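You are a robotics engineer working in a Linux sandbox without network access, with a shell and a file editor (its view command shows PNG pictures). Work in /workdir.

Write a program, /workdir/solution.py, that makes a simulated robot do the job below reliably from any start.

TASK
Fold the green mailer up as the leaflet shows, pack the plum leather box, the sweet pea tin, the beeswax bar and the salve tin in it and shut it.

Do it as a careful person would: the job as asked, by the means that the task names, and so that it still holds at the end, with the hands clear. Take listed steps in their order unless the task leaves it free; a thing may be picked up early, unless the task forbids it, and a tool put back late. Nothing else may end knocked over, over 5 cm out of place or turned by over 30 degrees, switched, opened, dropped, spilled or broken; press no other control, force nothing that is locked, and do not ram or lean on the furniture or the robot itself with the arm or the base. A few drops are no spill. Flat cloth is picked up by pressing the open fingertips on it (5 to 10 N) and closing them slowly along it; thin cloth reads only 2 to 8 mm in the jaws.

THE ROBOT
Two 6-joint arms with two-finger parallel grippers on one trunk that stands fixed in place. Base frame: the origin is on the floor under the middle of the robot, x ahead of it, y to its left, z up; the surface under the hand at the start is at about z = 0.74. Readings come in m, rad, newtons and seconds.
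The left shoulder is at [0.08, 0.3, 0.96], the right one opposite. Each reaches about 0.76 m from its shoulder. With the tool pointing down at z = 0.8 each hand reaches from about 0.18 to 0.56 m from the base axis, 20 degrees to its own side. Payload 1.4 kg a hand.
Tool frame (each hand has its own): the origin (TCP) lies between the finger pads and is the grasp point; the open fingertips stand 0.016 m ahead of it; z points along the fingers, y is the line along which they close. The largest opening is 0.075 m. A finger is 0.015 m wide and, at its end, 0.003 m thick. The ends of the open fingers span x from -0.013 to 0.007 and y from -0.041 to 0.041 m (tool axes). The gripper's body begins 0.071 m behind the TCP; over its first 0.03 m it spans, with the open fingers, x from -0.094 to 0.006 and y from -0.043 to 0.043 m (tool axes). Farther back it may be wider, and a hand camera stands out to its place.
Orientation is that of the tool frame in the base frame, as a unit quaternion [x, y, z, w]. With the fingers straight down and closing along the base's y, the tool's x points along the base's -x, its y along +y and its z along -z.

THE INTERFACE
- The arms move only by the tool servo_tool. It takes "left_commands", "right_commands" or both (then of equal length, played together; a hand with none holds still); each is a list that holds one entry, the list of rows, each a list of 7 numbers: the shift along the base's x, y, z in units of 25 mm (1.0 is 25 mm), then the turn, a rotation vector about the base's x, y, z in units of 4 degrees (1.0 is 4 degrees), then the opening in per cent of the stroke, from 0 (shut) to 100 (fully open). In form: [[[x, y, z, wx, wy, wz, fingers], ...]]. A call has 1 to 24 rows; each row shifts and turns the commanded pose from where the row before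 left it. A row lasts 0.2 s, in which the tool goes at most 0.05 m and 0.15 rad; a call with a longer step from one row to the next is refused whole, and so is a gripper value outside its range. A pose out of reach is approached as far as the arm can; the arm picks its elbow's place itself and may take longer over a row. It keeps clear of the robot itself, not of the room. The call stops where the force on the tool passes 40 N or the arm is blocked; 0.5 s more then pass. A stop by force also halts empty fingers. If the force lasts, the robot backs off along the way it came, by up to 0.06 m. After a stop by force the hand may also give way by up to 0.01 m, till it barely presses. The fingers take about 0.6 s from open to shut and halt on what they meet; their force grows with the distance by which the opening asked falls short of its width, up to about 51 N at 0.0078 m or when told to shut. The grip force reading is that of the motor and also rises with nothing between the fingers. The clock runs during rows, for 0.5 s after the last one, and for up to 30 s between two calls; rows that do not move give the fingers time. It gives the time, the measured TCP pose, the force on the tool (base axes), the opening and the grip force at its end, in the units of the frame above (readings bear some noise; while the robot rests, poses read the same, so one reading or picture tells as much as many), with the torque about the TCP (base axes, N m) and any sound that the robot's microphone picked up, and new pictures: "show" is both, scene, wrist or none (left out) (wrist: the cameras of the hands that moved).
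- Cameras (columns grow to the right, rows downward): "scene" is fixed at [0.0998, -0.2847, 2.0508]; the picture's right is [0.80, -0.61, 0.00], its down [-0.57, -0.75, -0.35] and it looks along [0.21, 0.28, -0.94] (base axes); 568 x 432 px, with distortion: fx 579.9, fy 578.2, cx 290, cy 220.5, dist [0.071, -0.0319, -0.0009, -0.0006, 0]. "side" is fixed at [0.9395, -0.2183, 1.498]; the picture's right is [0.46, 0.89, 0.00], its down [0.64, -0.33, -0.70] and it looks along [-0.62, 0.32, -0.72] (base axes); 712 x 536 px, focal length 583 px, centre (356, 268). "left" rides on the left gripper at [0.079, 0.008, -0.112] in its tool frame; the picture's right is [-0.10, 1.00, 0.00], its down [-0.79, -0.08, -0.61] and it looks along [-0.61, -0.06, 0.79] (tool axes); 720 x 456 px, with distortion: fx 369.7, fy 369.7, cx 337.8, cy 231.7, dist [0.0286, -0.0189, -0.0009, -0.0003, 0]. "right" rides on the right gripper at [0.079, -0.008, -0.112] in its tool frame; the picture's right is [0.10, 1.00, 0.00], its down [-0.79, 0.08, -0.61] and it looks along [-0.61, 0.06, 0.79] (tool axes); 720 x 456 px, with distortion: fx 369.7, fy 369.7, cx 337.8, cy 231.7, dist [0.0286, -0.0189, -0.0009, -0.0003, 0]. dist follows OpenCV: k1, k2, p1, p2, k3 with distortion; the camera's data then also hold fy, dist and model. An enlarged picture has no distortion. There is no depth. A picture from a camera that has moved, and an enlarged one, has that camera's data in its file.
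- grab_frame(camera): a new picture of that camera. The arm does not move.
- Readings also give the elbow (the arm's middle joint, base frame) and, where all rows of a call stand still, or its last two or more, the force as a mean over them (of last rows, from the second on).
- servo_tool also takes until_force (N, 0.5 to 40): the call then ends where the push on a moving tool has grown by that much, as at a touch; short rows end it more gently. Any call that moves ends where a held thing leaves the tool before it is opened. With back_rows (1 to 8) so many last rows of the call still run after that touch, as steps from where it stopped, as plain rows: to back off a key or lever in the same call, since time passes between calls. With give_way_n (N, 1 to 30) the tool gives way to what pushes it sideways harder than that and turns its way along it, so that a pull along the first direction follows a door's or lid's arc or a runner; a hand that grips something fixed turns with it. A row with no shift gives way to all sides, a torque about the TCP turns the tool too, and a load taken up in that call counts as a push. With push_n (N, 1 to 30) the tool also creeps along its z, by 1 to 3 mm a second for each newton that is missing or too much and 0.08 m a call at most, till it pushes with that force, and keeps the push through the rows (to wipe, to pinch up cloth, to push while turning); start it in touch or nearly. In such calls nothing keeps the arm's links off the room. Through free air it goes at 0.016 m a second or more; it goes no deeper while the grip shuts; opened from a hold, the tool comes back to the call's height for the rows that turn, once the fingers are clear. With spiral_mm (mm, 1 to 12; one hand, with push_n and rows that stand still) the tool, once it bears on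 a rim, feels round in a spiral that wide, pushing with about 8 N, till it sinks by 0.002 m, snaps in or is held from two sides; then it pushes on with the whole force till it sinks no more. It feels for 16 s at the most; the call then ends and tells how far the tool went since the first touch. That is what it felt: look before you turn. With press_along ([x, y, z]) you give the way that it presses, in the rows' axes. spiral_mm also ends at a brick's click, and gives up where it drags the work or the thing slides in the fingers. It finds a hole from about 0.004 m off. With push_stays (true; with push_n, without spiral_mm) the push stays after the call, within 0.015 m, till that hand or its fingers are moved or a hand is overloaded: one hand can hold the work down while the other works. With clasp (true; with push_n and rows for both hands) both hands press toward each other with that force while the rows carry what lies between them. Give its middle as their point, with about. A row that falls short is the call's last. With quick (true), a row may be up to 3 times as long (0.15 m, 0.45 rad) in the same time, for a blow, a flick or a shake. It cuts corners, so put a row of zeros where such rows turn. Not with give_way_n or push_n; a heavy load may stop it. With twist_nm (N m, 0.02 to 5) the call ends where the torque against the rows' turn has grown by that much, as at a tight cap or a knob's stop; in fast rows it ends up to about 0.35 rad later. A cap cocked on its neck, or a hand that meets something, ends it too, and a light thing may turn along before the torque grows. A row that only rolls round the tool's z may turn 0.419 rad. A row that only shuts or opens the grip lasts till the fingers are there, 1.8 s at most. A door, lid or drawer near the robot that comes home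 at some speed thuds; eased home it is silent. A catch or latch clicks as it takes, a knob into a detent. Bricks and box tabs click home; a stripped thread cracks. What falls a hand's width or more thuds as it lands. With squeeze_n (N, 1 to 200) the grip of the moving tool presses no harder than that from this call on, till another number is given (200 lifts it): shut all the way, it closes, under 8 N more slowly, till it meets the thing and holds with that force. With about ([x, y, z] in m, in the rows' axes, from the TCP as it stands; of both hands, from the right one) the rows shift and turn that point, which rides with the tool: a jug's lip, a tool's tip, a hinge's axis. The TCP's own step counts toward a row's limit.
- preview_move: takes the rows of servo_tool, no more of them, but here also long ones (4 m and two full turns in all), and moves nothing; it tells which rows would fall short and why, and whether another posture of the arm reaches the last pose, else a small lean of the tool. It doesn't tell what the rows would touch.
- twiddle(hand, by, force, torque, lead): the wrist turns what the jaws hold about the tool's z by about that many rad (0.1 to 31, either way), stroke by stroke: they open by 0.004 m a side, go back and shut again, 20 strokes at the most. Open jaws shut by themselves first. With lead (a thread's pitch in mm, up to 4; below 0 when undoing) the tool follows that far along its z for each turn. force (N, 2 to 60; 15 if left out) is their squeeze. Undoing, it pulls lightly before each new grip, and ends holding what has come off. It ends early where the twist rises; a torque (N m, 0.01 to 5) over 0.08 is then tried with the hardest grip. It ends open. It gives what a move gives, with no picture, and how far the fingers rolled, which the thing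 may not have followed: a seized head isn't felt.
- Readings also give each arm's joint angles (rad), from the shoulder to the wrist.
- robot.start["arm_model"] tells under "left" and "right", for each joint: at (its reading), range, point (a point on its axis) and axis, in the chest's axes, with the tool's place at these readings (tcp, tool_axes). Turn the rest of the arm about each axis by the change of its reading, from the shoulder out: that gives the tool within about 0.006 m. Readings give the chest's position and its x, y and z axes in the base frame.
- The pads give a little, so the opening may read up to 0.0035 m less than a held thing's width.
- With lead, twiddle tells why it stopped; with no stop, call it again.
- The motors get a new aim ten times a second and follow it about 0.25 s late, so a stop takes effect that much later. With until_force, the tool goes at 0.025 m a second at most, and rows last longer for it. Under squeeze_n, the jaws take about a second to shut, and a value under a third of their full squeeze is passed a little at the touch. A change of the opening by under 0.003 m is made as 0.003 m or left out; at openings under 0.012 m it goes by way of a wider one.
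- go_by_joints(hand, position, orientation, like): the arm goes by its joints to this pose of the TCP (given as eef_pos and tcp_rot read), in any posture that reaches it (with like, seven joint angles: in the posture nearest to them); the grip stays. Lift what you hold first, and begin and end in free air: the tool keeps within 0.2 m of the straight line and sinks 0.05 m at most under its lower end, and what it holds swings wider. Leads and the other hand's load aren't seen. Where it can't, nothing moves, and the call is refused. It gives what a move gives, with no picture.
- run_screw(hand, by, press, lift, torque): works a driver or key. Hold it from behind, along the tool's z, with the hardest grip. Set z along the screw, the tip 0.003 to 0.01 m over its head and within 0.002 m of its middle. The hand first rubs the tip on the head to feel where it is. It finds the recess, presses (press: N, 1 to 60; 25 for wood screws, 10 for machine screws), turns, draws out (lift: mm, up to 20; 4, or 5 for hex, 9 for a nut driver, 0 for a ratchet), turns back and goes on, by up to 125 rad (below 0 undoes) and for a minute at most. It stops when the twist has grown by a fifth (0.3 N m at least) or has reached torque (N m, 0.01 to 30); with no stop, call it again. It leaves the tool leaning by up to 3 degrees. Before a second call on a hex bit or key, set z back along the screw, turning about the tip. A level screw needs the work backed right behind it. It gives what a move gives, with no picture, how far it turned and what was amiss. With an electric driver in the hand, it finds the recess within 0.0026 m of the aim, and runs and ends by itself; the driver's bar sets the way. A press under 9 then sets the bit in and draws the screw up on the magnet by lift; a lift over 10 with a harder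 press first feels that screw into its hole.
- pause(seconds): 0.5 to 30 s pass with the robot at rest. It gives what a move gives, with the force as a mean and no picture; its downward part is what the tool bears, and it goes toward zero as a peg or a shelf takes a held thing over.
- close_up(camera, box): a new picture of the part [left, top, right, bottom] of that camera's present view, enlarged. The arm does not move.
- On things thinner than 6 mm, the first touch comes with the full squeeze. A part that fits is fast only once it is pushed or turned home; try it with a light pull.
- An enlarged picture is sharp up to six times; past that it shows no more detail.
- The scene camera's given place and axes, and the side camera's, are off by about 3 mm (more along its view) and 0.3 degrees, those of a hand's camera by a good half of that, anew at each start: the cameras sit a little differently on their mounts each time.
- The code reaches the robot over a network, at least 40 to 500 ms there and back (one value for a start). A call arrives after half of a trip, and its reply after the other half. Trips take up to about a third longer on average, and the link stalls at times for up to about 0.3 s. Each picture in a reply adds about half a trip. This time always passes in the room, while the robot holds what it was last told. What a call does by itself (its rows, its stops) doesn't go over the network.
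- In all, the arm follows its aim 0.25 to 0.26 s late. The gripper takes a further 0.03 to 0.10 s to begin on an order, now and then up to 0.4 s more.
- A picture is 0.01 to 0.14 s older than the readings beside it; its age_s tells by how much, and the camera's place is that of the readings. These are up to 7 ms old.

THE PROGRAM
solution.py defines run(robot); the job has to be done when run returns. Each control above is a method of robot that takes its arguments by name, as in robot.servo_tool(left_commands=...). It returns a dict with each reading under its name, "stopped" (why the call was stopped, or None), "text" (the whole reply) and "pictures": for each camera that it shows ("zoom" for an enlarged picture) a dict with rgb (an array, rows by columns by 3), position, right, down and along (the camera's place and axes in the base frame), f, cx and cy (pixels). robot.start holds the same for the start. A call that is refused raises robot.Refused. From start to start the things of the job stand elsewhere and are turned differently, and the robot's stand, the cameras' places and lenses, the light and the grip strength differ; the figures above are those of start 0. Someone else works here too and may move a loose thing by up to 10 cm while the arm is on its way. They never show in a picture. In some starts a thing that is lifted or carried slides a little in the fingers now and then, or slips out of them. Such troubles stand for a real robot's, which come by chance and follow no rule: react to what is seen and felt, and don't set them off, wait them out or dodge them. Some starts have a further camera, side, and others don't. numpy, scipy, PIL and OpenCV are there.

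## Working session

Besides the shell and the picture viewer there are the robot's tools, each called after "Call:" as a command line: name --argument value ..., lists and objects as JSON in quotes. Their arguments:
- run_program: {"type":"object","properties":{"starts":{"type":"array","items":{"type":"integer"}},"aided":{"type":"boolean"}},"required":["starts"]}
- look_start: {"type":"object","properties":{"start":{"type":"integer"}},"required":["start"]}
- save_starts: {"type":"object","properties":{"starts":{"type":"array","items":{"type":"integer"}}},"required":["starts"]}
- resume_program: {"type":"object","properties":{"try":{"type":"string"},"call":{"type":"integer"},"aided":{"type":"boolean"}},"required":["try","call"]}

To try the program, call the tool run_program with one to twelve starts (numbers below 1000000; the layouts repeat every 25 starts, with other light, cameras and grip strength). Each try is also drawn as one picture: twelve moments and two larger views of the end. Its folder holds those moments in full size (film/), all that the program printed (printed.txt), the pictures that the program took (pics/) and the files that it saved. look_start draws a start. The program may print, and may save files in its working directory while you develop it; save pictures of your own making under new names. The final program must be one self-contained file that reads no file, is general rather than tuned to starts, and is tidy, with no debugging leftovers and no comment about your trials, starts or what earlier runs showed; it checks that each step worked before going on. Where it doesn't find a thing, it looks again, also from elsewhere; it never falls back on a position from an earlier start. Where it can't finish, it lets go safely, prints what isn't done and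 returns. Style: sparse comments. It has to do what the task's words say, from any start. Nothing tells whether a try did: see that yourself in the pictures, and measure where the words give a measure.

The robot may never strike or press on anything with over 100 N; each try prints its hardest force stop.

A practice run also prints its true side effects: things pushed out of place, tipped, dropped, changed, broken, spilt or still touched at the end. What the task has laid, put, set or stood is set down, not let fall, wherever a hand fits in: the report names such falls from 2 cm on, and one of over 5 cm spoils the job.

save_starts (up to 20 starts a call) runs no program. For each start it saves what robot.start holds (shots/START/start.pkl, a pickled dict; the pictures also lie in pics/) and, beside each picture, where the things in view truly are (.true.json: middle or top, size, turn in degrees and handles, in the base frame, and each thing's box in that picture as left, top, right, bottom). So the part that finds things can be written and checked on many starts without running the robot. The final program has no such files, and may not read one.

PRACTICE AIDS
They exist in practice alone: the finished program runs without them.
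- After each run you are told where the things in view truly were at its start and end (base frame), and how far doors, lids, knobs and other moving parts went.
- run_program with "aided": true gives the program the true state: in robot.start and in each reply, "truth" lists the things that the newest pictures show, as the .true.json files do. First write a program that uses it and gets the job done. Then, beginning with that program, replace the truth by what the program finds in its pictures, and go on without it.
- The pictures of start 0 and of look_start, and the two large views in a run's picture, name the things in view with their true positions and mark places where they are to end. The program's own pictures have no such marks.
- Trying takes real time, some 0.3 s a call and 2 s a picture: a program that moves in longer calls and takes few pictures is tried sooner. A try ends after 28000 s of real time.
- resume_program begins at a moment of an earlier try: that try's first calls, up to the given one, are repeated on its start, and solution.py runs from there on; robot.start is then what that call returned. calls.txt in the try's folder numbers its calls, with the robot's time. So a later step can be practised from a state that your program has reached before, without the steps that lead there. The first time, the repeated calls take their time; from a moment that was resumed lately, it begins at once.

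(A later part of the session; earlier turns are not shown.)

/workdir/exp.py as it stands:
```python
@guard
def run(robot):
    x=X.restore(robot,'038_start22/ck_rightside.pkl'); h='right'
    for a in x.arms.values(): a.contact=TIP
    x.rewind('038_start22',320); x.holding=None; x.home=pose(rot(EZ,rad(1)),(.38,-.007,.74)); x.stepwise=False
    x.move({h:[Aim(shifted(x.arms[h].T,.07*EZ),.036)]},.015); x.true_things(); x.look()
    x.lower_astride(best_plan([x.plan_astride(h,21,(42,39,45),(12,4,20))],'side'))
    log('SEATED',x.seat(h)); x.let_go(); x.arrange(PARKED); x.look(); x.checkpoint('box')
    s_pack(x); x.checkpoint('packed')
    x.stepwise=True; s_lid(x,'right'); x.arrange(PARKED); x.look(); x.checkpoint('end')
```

View /workdir/runs/039_start22/film.png

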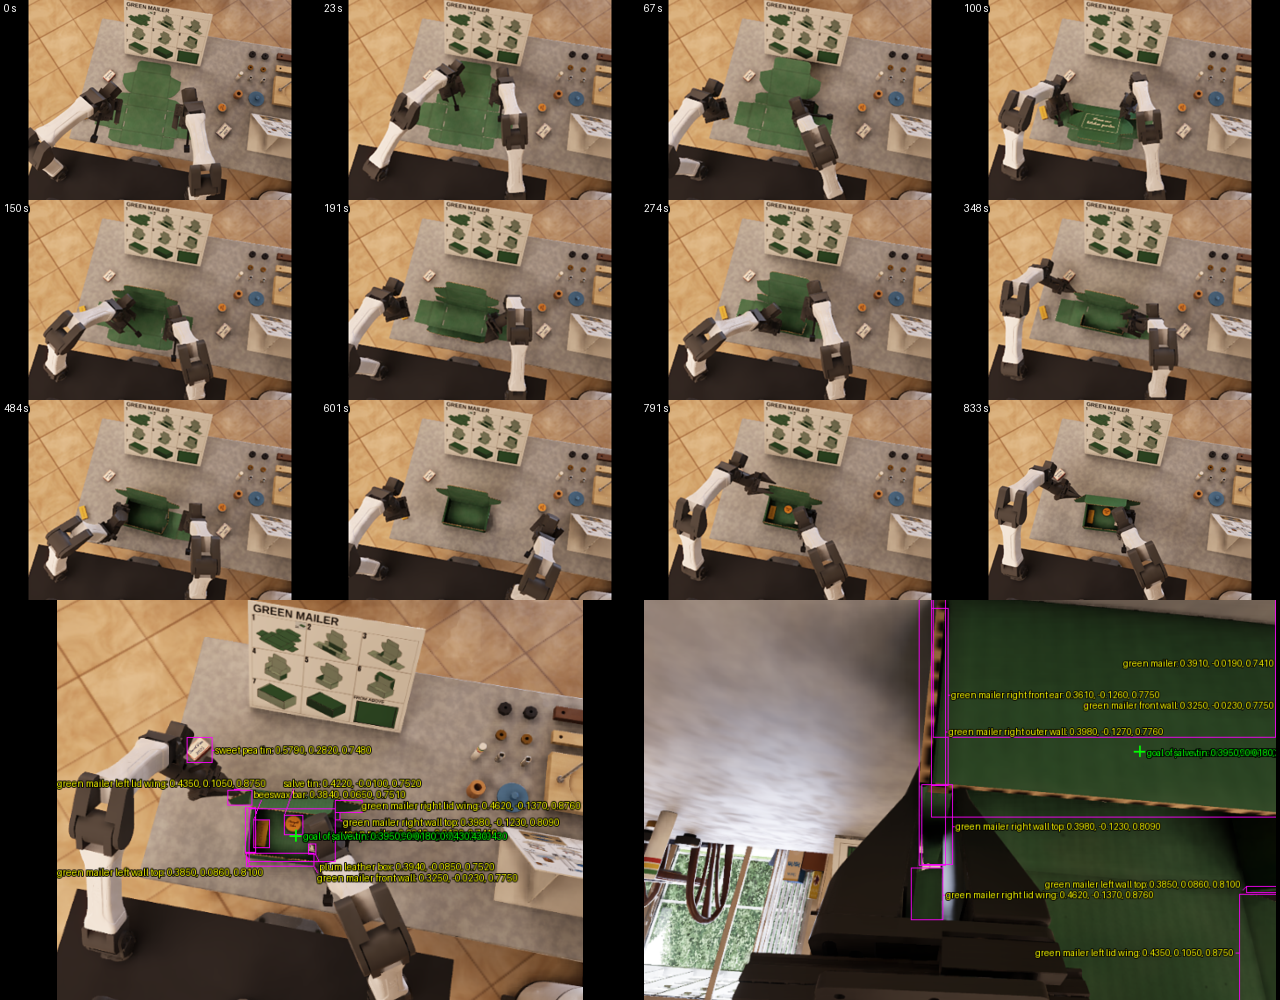

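```bash
cd /workdir; wc -l src/*.py flow.py exp.py dry.py; cat mk.sh
```

```text
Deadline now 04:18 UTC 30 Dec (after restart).
Run 038: second side: walls stay 87 under first lock, top reaches 98. Pinch at z=38/30 N too weak to slide tabs -> pinch LOW (lean 40, tip z 20), no re-orientation (drags box 10 mm).
Lid plan: pack; hold by pressing side-wall top (bridge pose, tips y>=101); tuck pre-crease by pinch to ~112 (NOT more: its spring holds the lid); wings push to 160 at s=40,d=38; jaws straddle lid/tuck corner (tau 110 at lid 62), then press.
   141 src/a_core.py
    90 src/b_model.py
   249 src/c_space.py
   325 src/d_view.py
   193 src/e_motion.py
    37 src/f_sight.py
   540 src/g_work.py
    99 src/h_lid.py
    92 src/i_pack.py
    39 src/k_job.py
   106 src/x_base.py
    84 flow.py
    10 exp.py
    45 dry.py
  2050 total
#!/bin/bash
cd /workdir; cat src/[a-w]_*.py src/x_base.py $@ > solution.py; python3 -m py_compile solution.py
```

```bash
cd /workdir; cat src/a_core.py src/b_model.py
```

```text
import re
from contextlib import suppress
from itertools import product

import cv2
import numpy as np
from scipy.spatial.transform import Rotation as Rot

HANDS = ('left', 'right')
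SIDE = {'left': 1, 'right': -1}
OTHER = {'left': 'right', 'right': 'left'}
EX, EY, EZ = np.eye(3)
TABLE_Z = 0.74
rad, deg = np.radians, np.degrees


class Failure(Exception):
    pass


class Stopped(Failure):
    pass


def mm(*values):
    return np.array(values, float) / 1000


def unit(v):
    return np.asarray(v, float) / np.linalg.norm(v)


def rot(axis, angle):
    return cv2.Rodrigues(np.asarray(axis, float) * float(angle))[0]


def rotvec(R):
    return Rot.from_matrix(R).as_rotvec()


def pose(R=np.eye(3), p=(0, 0, 0)):
    T = np.zeros(np.broadcast_shapes(np.shape(R)[:-2], np.shape(p)[:-1]) + (4, 4))
    T[..., :3, :3], T[..., :3, 3], T[..., 3, 3] = R, p, 1
    return T


def inv(T):
    return pose(T[:3, :3].T, -T[:3, :3].T @ T[:3, 3])


def apply(T, X):
    return np.asarray(X, float) @ T[:3, :3].T + T[:3, 3]


def hinge(point, axis, angle):
    R = rot(axis, angle)
    return pose(R, point - R @ point)


def shifted(T, by):
    return pose(p=by) @ T


def between(A, B, t):
    turn = rotvec(B[:3, :3] @ A[:3, :3].T)
    return pose(rot(turn, t) @ A[:3, :3], A[:3, 3] + t * (B[:3, 3] - A[:3, 3]))


def distance(A, B):
    return np.linalg.norm(A[:3, 3] - B[:3, 3]), np.linalg.norm(rotvec(A[:3, :3] @ B[:3, :3].T))


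def heading(T):
    return np.arctan2(T[1, 0], T[0, 0])


def steps(first, last, size):
    return np.linspace(first, last, max(2, int(np.ceil(abs(last - first) / size)) + 1))


Q_MIN = np.array([-2.583, -1.536, 0.035, -1.536, 0.035, -2.059])
Q_MAX = np.array([3.019, 2.059, 3.054, 1.536, 3.107, 2.059])
STIFFNESS = np.array([80, 80, 80, 10, 10, 10.0])
UPPER_ARM, FOREARM = 0.264, np.hypot(0.245, 0.06)
DOWN = np.diag([-1.0, 1.0, -1.0])
TIP, PALM, SLANT = mm(0, 0, 16), mm(6, 0, -71), mm(-33, 0, -6.4)
STROKE = 0.075


def joint_frames(hand, q):
    """Tool pose, and a point and the axis of each joint."""
    s = SIDE[hand]
    q0, q1, q2, q3, q4, q5 = np.moveaxis(q, -1, 0)[..., None]
    ahead = np.cos(q0) * EX - s * np.sin(q0) * EY
    across = np.cos(q0) * EY + s * np.sin(q0) * EX

    def slanted(angle):
        return np.sin(angle) * ahead + np.cos(angle) * EZ

    foot = 0 * ahead + (0.06, 0.3 * s, 0.96)
    shoulder = foot + 0.02 * ahead
    elbow = shoulder + UPPER_ARM * slanted(q1)
    top = elbow + 0.245 * slanted(q1 + q2) + 0.06 * slanted(q1 + q2 - np.pi / 2)
    down, forward = slanted(q1 + q2 + q3), slanted(q1 + q2 + q3 - np.pi / 2)
    wrist = top + 0.074 * down
    z, side = np.sin(q4) * down - s * np.cos(q4) * across, np.sin(q4) * across + s * np.cos(q4) * down
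    x, y = -np.cos(q5) * forward - s * np.sin(q5) * side, np.cos(q5) * side - s * np.sin(q5) * forward
    return (pose(np.stack([x, y, z], -1), wrist + 0.044 * x + 0.1663 * z),
            np.stack([foot, shoulder, elbow, top, wrist, wrist], -2),
            np.stack([0 * ahead - s * EZ, across, across, across, s * forward, -s * z], -2))


def give(hand, q, push, contact=TIP):
    """How far the soft joints' aims must lead for this point of the tool to exert this force."""
    T, points, axes = joint_frames(hand, q)
    tip = T[..., None, :3, :] @ (*contact, 1)
    return np.cross(axes, tip - points) @ np.asarray(push, float) / STIFFNESS


def solve_joints(hand, T):
    """Elbow-up joint angles for tool poses; the elbow's angle is negative where the arm is too short."""
    s = SIDE[hand]
    x, y, z = np.moveaxis(T[..., :3, :] @ (-0.044, 0, -0.1663, 1) - (0.06, 0.3 * s, 0.96), -1, 0)
    yaw = np.arctan2(y, x)
    R = T[..., :3, :3] @ DOWN
    cos, sin = np.cos(yaw)[..., None], np.sin(yaw)[..., None]
    ahead, across = cos * R[..., 0, :] + sin * R[..., 1, :], cos * R[..., 1, :] - sin * R[..., 0, :]
    pitch = np.arctan2(ahead[..., 2], R[..., 2, 2])
    lean = -np.arcsin(np.clip(across[..., 2], -1, 1))
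    roll = np.arctan2(across[..., 0], across[..., 1])
    u, v = np.hypot(x, y) - 0.02 + 0.074 * np.sin(pitch), z + 0.074 * np.cos(pitch)
    c = (u * u + v * v - UPPER_ARM ** 2 - FOREARM ** 2) / (2 * UPPER_ARM * FOREARM)
    bend = np.arccos(np.clip(c, -1, 1))
    shoulder = np.arctan2(u, v) - np.arctan2(FOREARM * np.sin(bend), UPPER_ARM + FOREARM * np.cos(bend))
    elbow = np.where(c > 1, -c, bend + np.arctan2(0.06, 0.245))
    return np.stack([-s * yaw, shoulder, elbow, pitch + np.pi - shoulder - elbow, np.pi / 2 + s * lean, s * roll], -1)


def joint_room(q):
    """How far the joints are from their limits, and the elbow and the wrist from lying straight."""
    return np.min([np.minimum(q - Q_MIN, Q_MAX - q).min(-1), q[..., 2] - 0.5, q[..., 4] - 0.09], 0)


# The blank, in its own frame: origin under the middle of the floor, x toward the lid, y to the left.
CARD = 0.0028


class Panel:
    def __init__(self, parent, point, axis, outline, holes=()):
        self.parent, self.axis, self.point = parent, np.array(axis, float), mm(*point, 500 * CARD)
        self.rings = [np.array(ring, float) / 1000 for ring in (outline, *holes)]
        self.length = np.ptp(self.rings[0] @ self.axis[:2])
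        hull = cv2.convexHull(np.array(outline, np.float32))[:, 0] / 1000
        sides = np.roll(hull, -1, 0) - hull
        self.walls = np.c_[sides[:, 1], -sides[:, 0]] / np.linalg.norm(sides, axis=1)[:, None]
        self.limits = (self.walls * hull).sum(1)
        spots, normals = [], []
        for k, ring in enumerate(self.rings):
            ahead = np.roll(ring, -1, 0)
            sense = np.sign((ring[:, 0] * ahead[:, 1] - ring[:, 1] * ahead[:, 0]).sum()) * (-1 if k else 1)
            for a, b in zip(ring, ahead):
                n = int(round(np.linalg.norm(b - a) / 0.005))
                for t in (np.arange(n) + 0.5) / max(n, 1):
                    spots.append([*(a + t * (b - a)), 0])
                    normals.append(sense * unit([b[1] - a[1], a[0] - b[0], 0]))
        self.spots, self.normals = np.array(spots), np.array(normals)
        self.corners = np.r_[np.c_[hull, 0 * hull[:, 0]], self.spots[::5]] + CARD / 2 * EZ

    def beyond(self, flat):
        return (self.walls @ flat.T - self.limits[:, None]).max(0)


def make_panels():
    def both(half):
        return half + [(x, -y) for x, y in half[::-1]]

    def wide(half):
        return half + [(-x, y) for x, y in half[::-1]]

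    slots = [[(a * 21.5, b * 98.8), (a * 49, b * 98.8), (a * 49, b * 104), (a * 21.5, b * 104)]
             for a in (1, -1) for b in (1, -1)]
    panels = {
        'floor': Panel(None, (0, 0), EZ, both([(-66.5, 108.2), (66.5, 108.2)]), slots),
        'front': Panel('floor', (-66.5, 0), EY, both(
            [(-123.3, 2), (-124.8, 5.6), (-128.4, 9.5), (-134, 11.3), (-134, 105), (-66.5, 105)])),
        'back': Panel('floor', (66.5, 0), -EY, both([(66.5, 105), (134.2, 105)])),
        'lid': Panel('back', (134.2, 0), -EY, both([(134.2, 97.5), (263.5, 97.5)])),
        'tuck': Panel('lid', (263.5, 0), -EY, both(
            [(263.5, 91.8), (302, 91.8), (311, 90.3), (317.7, 86.5), (323.3, 78.8), (325, 70)]))}
    ear = [(70, 104.8), (70, 162.5), (73.5, 166.6), (116, 166.6), (129, 142.5), (131.3, 104.8)]
    for hand, s in SIDE.items():
        for name, parent, at, outline in (
                ('front ear', 'front', 104.8, [(-x, y) for x, y in ear]),
                ('back ear', 'back', 104.8, ear),
                ('outer', 'floor', 108.2, wide([(68, 108.2), (68, 176.3)])),
                ('top', hand + ' outer', 176.3, wide([(64, 176.3), (64, 183.1)])),
                ('inner', hand + ' top', 183.1, wide([(62.8, 183.1), (60.5, 248.3)])),
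                ('wing', 'lid', 96, [(137, 96), (139, 106.5), (143, 115), (151, 126), (162.3, 136.3),
                                     (191.8, 155.2), (235.8, 155.2), (257.6, 96)])):
            panels[f'{hand} {name}'] = Panel(parent, (0, s * at), s * EX, [(x, s * y) for x, y in outline])
    for name, panel in panels.items():
        outside = (panel.spots + 0.0007 * panel.normals)[:, :2]
        panel.cut = np.all([other.beyond(outside) > 0 for other in panels.values() if other is not panel], 0)
        panel.chain = [] if panel.parent is None else panels[panel.parent].chain + [name]
    return panels


PANELS = make_panels()
FOLDS = [name for name in PANELS if name != 'floor']


def panel_poses(M, angles):
    """Pose of each panel, from the floor's pose and the fold angles in degrees."""
    poses = {'floor': M}
    for name in FOLDS:
        panel = PANELS[name]
        poses[name] = poses[panel.parent] @ hinge(panel.point, panel.axis, rad(angles.get(name, 0)))
    return poses


def first_hit(eye, targets, poses, skip=None):
    """How far along each ray (1 at its target) the first panel lies."""
    nearest = np.full(len(targets), np.inf)
    for name, T in poses.items():
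        if name != skip:
            start = (eye - T[:3, 3]) @ T[:3, :3]
            rays = (targets - eye) @ T[:3, :3]
            t = (np.clip(start[2], 0, CARD) - start[2]) / (rays[:, 2] + 1e-12)
            hit = (t > 0) & (PANELS[name].beyond(start[:2] + t[:, None] * rays[:, :2]) < 0)
            nearest[hit] = np.minimum(nearest[hit], t[hit])
    return nearest
```

```bash
cd /workdir; cat src/c_space.py
```

```text
def finger_balls():
    """Rows of x, y (outward from the pad), z and radius in mm."""
    balls = []
    for z, r, n in ((14.5, 1.5, 3), (8, 2, 3), (0, 2.4, 4), (-10, 3, 5), (-22, 5, 5), (-36, 8, 5), (-52, 11, 5), (-64, 12, 5)):
        slant = max(-94, -6 - (16 - z) * 88 / 73)
        for t in np.linspace(0, 1, n):
            thick = max(min(r, 3), r * (1 - 0.4 * t))
            balls.append((6 - r + t * (slant + 1.5 * thick - 6 + r), thick, z, thick))
    return balls


def tool_balls(hand, finger, rail):
    """Centres, radii and the jaw that carries each."""
    eye = np.array([90, 8 * SIDE[hand], -122])
    balls = [(x, jaw * y, z, r, jaw) for x, y, z, r in finger for jaw in (1, -1)]
    balls += [(*ball, 0) for ball in rail]
    balls += [(-44, 0, -115, 32, 0), (-44, 0, -140, 33, 0), (-44, 0, -170, 42, 0), (*eye, 20, 0)]
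    balls += [(*(eye * (t, t, 1)), 10, 0) for t in (0, 0.22, 0.44, 0.66)]
    balls = np.array(balls, float)
    return balls[:, :3] / 1000, balls[:, 3] / 1000, balls[:, 4]


FINE = {hand: tool_balls(hand, finger_balls(),
                         [(x, y, -86, 15) for x in (-79, -56, -32, -9) for y in (-28, 0, 28)]
                         + [(x, y, -78, 7) for x in (-87, -1) for y in (-36, 36)]) for hand in HANDS}
COARSE = {hand: tool_balls(hand, [(-3, 2, 4, 13), (-17, 5, -22, 24), (-14, 10, -55, 25), (-48, 9, -50, 24), (-81, 11, -64, 19)],
                           [(x, y, -85, 28) for x in (-74, -14) for y in (-23, 23)]) for hand in HANDS}
LINK_RADII = mm(41, 42, 41, 35, 35, 35, 52, 52, 46, 38, 38, 38)


def body(hand, q, gap, model):
    """Centres and radii of balls that cover the hand and the arm, for several sets of joint angles."""
    centres, radii, jaws = model[hand]
    centres = centres + np.outer(jaws * gap / 2, EY)
    T, points, axes = joint_frames(hand, np.reshape(q, (-1, 6)))
    _, shoulder, elbow, top, wrist, _ = points.transpose(1, 0, 2)
    knee = elbow + (top - elbow) * 0.29 + np.cross(top - elbow, axes[:, 1]) * 0.175
    links = [wrist + 0.063 * SIDE[hand] * axes[:, 4], (wrist + top) / 2] + [top + t * (knee - top) for t in (0, 0.24, 0.48, 0.72, 1)]
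    links += [(knee + elbow) / 2] + [elbow + t * (shoulder - elbow) for t in (0, 0.25, 0.5, 0.75)]
    tool = centres @ T[:, :3, :3].transpose(0, 2, 1) + T[:, None, :3, 3]
    return np.concatenate([tool, np.stack(links, 1)], 1), np.r_[radii, LINK_RADII]


def box_distance(X, T, half):
    beyond = np.abs(apply(inv(T), X)) - half
    return np.linalg.norm(np.maximum(beyond, 0), axis=-1) + np.minimum(beyond.max(-1), 0)


STAND = [(pose(p=(0.025, 0, 0.82)), mm(135, 440, 30)), (pose(p=(-0.1, 0, 1.2)), mm(40, 40, 400))]
MARGINS = np.r_[np.clip(0.14 * np.linalg.norm(FINE['left'][0] - TIP, axis=1) - 0.003, -0.002, 0.014), np.full(len(LINK_RADII), 0.016)]
ARM_MARGIN, STAND_MARGIN = 0.024, 0.016
TIGHT = 60


def stand_room(X, radii):
    return np.min([(box_distance(X[:, :-3], *box) - radii[:-3]).min(1) for box in STAND], 0)


def apart(left, right):
    (X, a), (Y, b) = left, right
    return (np.linalg.norm(X[:, :, None] - Y[:, None], axis=-1) - a[:, None] - b).min((1, 2))


def overlap(X, radii, others):
    flat, (centres, sizes) = X.reshape(-1, 3).astype(np.float32), (np.float32(part) for part in others)
    room = np.sqrt(np.abs((flat ** 2).sum(1) + (centres ** 2).sum(1)[:, None] - 2 * centres @ flat.T)) - sizes[:, None]
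    return (radii - room.min(0).reshape(X.shape[:2])).max(1)


class Space:
    """What a hand keeps clear of: the table, panels, boxes, the robot's stand and the other arm.

    The arms keep apart both where they are and where their aims lead, as the robot's own check asks."""

    def __init__(self, panels, boxes, cargo, arm=None, lead=None):
        self.panels, self.boxes, self.cargo, self.arm, self.lead = panels, boxes, cargo, arm, lead

    def beside(self, hand, T, gap, push=(0, 0, 0)):
        q = solve_joints(hand, T)
        arm, lead = ((X[0], radii) for X, radii in (body(hand, a, gap, COARSE) for a in (q, q + give(hand, q, push))))
        return Space(self.panels, self.boxes, self.cargo, arm, lead)

    def room(self, X, reach):
        room = X[:, 2] - TABLE_Z
        for T, half in self.boxes:
            near = np.flatnonzero(X[:, 2] < T[2, 3] + np.abs(T[2, :3]) @ half + reach)
            room[near] = np.minimum(room[near], box_distance(X[near], T, half))
        for name, T in self.panels.items():
            off = np.abs(X @ T[:3, 2] - T[:3, 3] @ T[:3, 2] - CARD / 2) - CARD / 2
            near = np.flatnonzero(off < reach)
            flat = (X[near] - T[:3, 3]) @ T[:3, :2]
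            beyond = PANELS[name].beyond(flat)
            room[near] = np.minimum(room[near], np.hypot(np.maximum(beyond, 0), np.maximum(off[near], 0)))
        return room

    def pierced(self, hand, T, gap):
        """For sequences of tool poses: at which of them a finger has passed through a panel."""
        centres, _, jaws = FINE[hand]
        X = (centres + np.outer(jaws * gap / 2, EY)) @ np.swapaxes(T[..., :3, :3], -1, -2) + T[..., None, :3, 3]
        hits = np.zeros(X.shape[:-1], bool)[..., 1:, :]
        for name, frame in self.panels.items():
            local = apply(inv(frame), X) - CARD / 2 * EZ
            before, after = local[..., :-1, :, :], local[..., 1:, :, :]
            over = before[..., 2] * after[..., 2] < 0
            before, after = before[over], after[over]
            flat = (before + (after - before) * before[:, 2:] / (before - after)[:, 2:])[:, :2]
            hits[over] |= PANELS[name].beyond(flat) < 0.002
        return np.cumsum(hits.any(-1), -1) > 0

    def cost(self, hand, T, gap, extra=0.0, push=(0, 0, 0)):
        """Roughly the square, in mm, of how much room is missing at each tool pose; over TIGHT is too little."""
        q = solve_joints(hand, T)
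        cost = (np.maximum(0.16 - joint_room(q), 0) * 75) ** 2
        live = np.flatnonzero(cost < 400)
        cost[cost >= 400] = 1e4
        if not len(live):
            return cost
        places = [(q[live], self.arm)]
        if np.any(push) or self.arm and np.any(self.arm[0] != self.lead[0]):
            lead = q[live] + give(hand, q[live], push)
            cost[live] += (np.maximum(0.06 - joint_room(lead), 0) * 100) ** 2
            places.append((lead, self.lead))
        lack = np.zeros(len(live))
        for angles, other in places:
            X, radii = body(hand, angles, gap, COARSE)
            lack = np.maximum(lack, STAND_MARGIN - stand_room(X, radii))
            if other:
                lack = np.maximum(lack, overlap(X, radii, other) + ARM_MARGIN + extra)
        cost[live] += (800 * lack) ** 2
        live = live[cost[live] < 400]
        X, radii = body(hand, q[live], gap, FINE)
        reach = np.tile(radii + MARGINS + extra, len(live))
        lack = 1000 * np.maximum(reach - self.room(X.reshape(-1, 3), reach), 0).reshape(X.shape[:2])
        cost[live] += 0.7 * lack.max(1, initial=0) ** 2 + 0.15 * (lack ** 2).sum(1)
        if hand in self.cargo and len(live):
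            X = self.cargo[hand] @ T[live, :3, :3].transpose(0, 2, 1) + T[live, None, :3, 3]
            room = self.room(X.reshape(-1, 3), 0.014 + extra).reshape(X.shape[:2]).min(1)
            cost[live] += (1000 * np.maximum(0.014 + extra - room, 0)) ** 2
        return cost


def orientations():
    k = np.arange(190) + 0.5
    tilt, bearing = np.arccos(1 - 1.1 * k / len(k)), k * np.pi * (3 - 5 ** 0.5)
    leans = Rot.from_rotvec(np.c_[np.cos(bearing), np.sin(bearing), 0 * k] * tilt[:, None]).as_matrix()
    return np.array([lean @ rot(EZ, roll) @ DOWN for lean in leans for roll in rad(np.arange(0, 360, 15))])


ORIENTATIONS = orientations()
JITTER = Rot.from_rotvec(np.r_[[[0, 0, 0]], np.random.default_rng(0).normal(0, rad(4), (120, 3))]).as_matrix()


class Station:
    """A moment of a stroke: place(R) gives the tool poses for orientations R, and what each costs."""

    def __init__(self, space, gap=0.0, push=(0, 0, 0), place=None):
        self.place, self.space, self.gap, self.push = place, space, gap, push


def steer(hand, stations):
    """Tool poses through the stations that keep the most room and turn little, and the worst cost among them."""
    options = [ORIENTATIONS] * len(stations)
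    for _ in range(3):
        layers, total = [], None
        for station, R in zip(stations, options):
            T, wish = station.place(R)
            T, wish = T[wish < 200], wish[wish < 200]
            cost = station.space.cost(hand, T, station.gap, push=station.push)
            keep = np.flatnonzero(cost < 400)
            if not len(keep):
                return None, np.inf
            T, cost, own = T[keep], cost[keep], (cost + wish)[keep]
            came = None
            if layers:
                now, last = (np.float32(deg(solve_joints(hand, poses))) for poses in (T, layers[-1][0]))
                turn = (now ** 2).sum(1)[:, None] + (last ** 2).sum(1) - 2 * now @ last.T
                through = total.astype(np.float32) + 0.02 * turn + 2 * np.maximum(turn - 26 ** 2, 0)
                came = through.argmin(1)
                own = own + through[np.arange(len(came)), came]
            layers.append((T, cost, came))
            total = own
        k, path, worst = total.argmin(), [], 0
        for T, cost, came in layers[::-1]:
            path.insert(0, T[k])
            worst = max(worst, cost[k])
            k = None if came is None else came[k]
        options = [JITTER @ T[:3, :3] for T in path]
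    if np.abs(np.diff(solve_joints(hand, np.array(path)), axis=0)).max() > rad(32):
        worst = max(worst, 2 * TIGHT)
    return path, worst


def choose(hand, strokes, stations, wish):
    """The best of several whole strokes (stroke, station, 4, 4), and its worst cost."""
    worst, total = np.zeros(len(strokes)), np.array(wish, float)
    for k, station in enumerate(stations):
        live = np.flatnonzero(worst < 400)
        cost = station.space.cost(hand, strokes[live, k], station.gap, push=station.push)
        worst[live] = np.maximum(worst[live], cost)
        total[live] += cost / len(stations)
    best = np.argmin(total + worst)
    return best, worst[best]


def joint_line(hand, A, B, step=0.02):
    a, b = solve_joints(hand, A), solve_joints(hand, B)
    shift, turn = distance(A, B)
    n = int(np.ceil(max(shift, 0.22 * turn, 0.2 * np.abs(a - b).max(), step) / step))
    return joint_frames(hand, a + np.arange(1, n + 1)[:, None] / n * (b - a))[0]


def route(hand, A, B, gaps, space, extra, tries):
    """A way between two tool poses that is clear for both openings of the jaws, as a list of poses, or None."""
    random = np.random.default_rng(1)
    cramped = {gap: 10 + 1.3 * space.cost(hand, np.array([A, B]), gap, extra) for gap in gaps}

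    def clear(T):
        fade = np.clip(1.3 - np.linalg.norm(T[:, None, :3, 3] - [A[:3, 3], B[:3, 3]], axis=2) / 0.03, 0, 1)
        return all(np.all(space.cost(hand, T, gap, extra) < np.maximum((fade * ends).max(1), 20)) for gap, ends in cramped.items())

    def leg(C, D):
        line = np.concatenate([[C], joint_line(hand, C, D, 0.008)])
        return clear(line[::5]) and not any(space.pierced(hand, line, gap).any() for gap in gaps) and clear(line)

    def exits(T):
        ways = (EZ, -T[:3, 2], unit(EZ / 2 - T[:3, 2]), unit(EZ + SIDE[hand] * EY), SIDE[hand] * EY, unit(EZ - EX))
        places = [shifted(T, length * way) for length in (0.04, 0.08, 0.13) for way in ways]
        return [T] + [C for C in places if clear(C[None]) and leg(T, C)]

    if leg(A, B):
        return list(joint_line(hand, A, B))
    starts, ends = exits(A), exits(B)
    ways = [(C, D) for C in starts for D in ends]
    ways.sort(key=lambda way: sum(distance(*pair)[0] for pair in zip((A, *way), (*way, B))))
    ways = ways[1:40]
    for k in range(tries):
        C, D = starts[random.integers(len(starts))], ends[random.integers(len(ends))]
        via = between(C, D, random.uniform(0.2, 0.8))
        spread = 0.03 + 0.0008 * k
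        via = pose(rot(random.normal(0, 4 * spread, 3), 1) @ via[:3, :3],
                   via[:3, 3] + spread * (random.normal(0, 1, 3) + EZ + SIDE[hand] * EY / 2))
        if clear(via[None]):
            ways.append((C, via, D))
    for way in ways:
        if all(leg(C, D) for C, D in zip(way, way[1:])):
            return [T for C, D in zip((A, *way), (*way, B)) if C is not D for T in joint_line(hand, C, D)]
    return None
```

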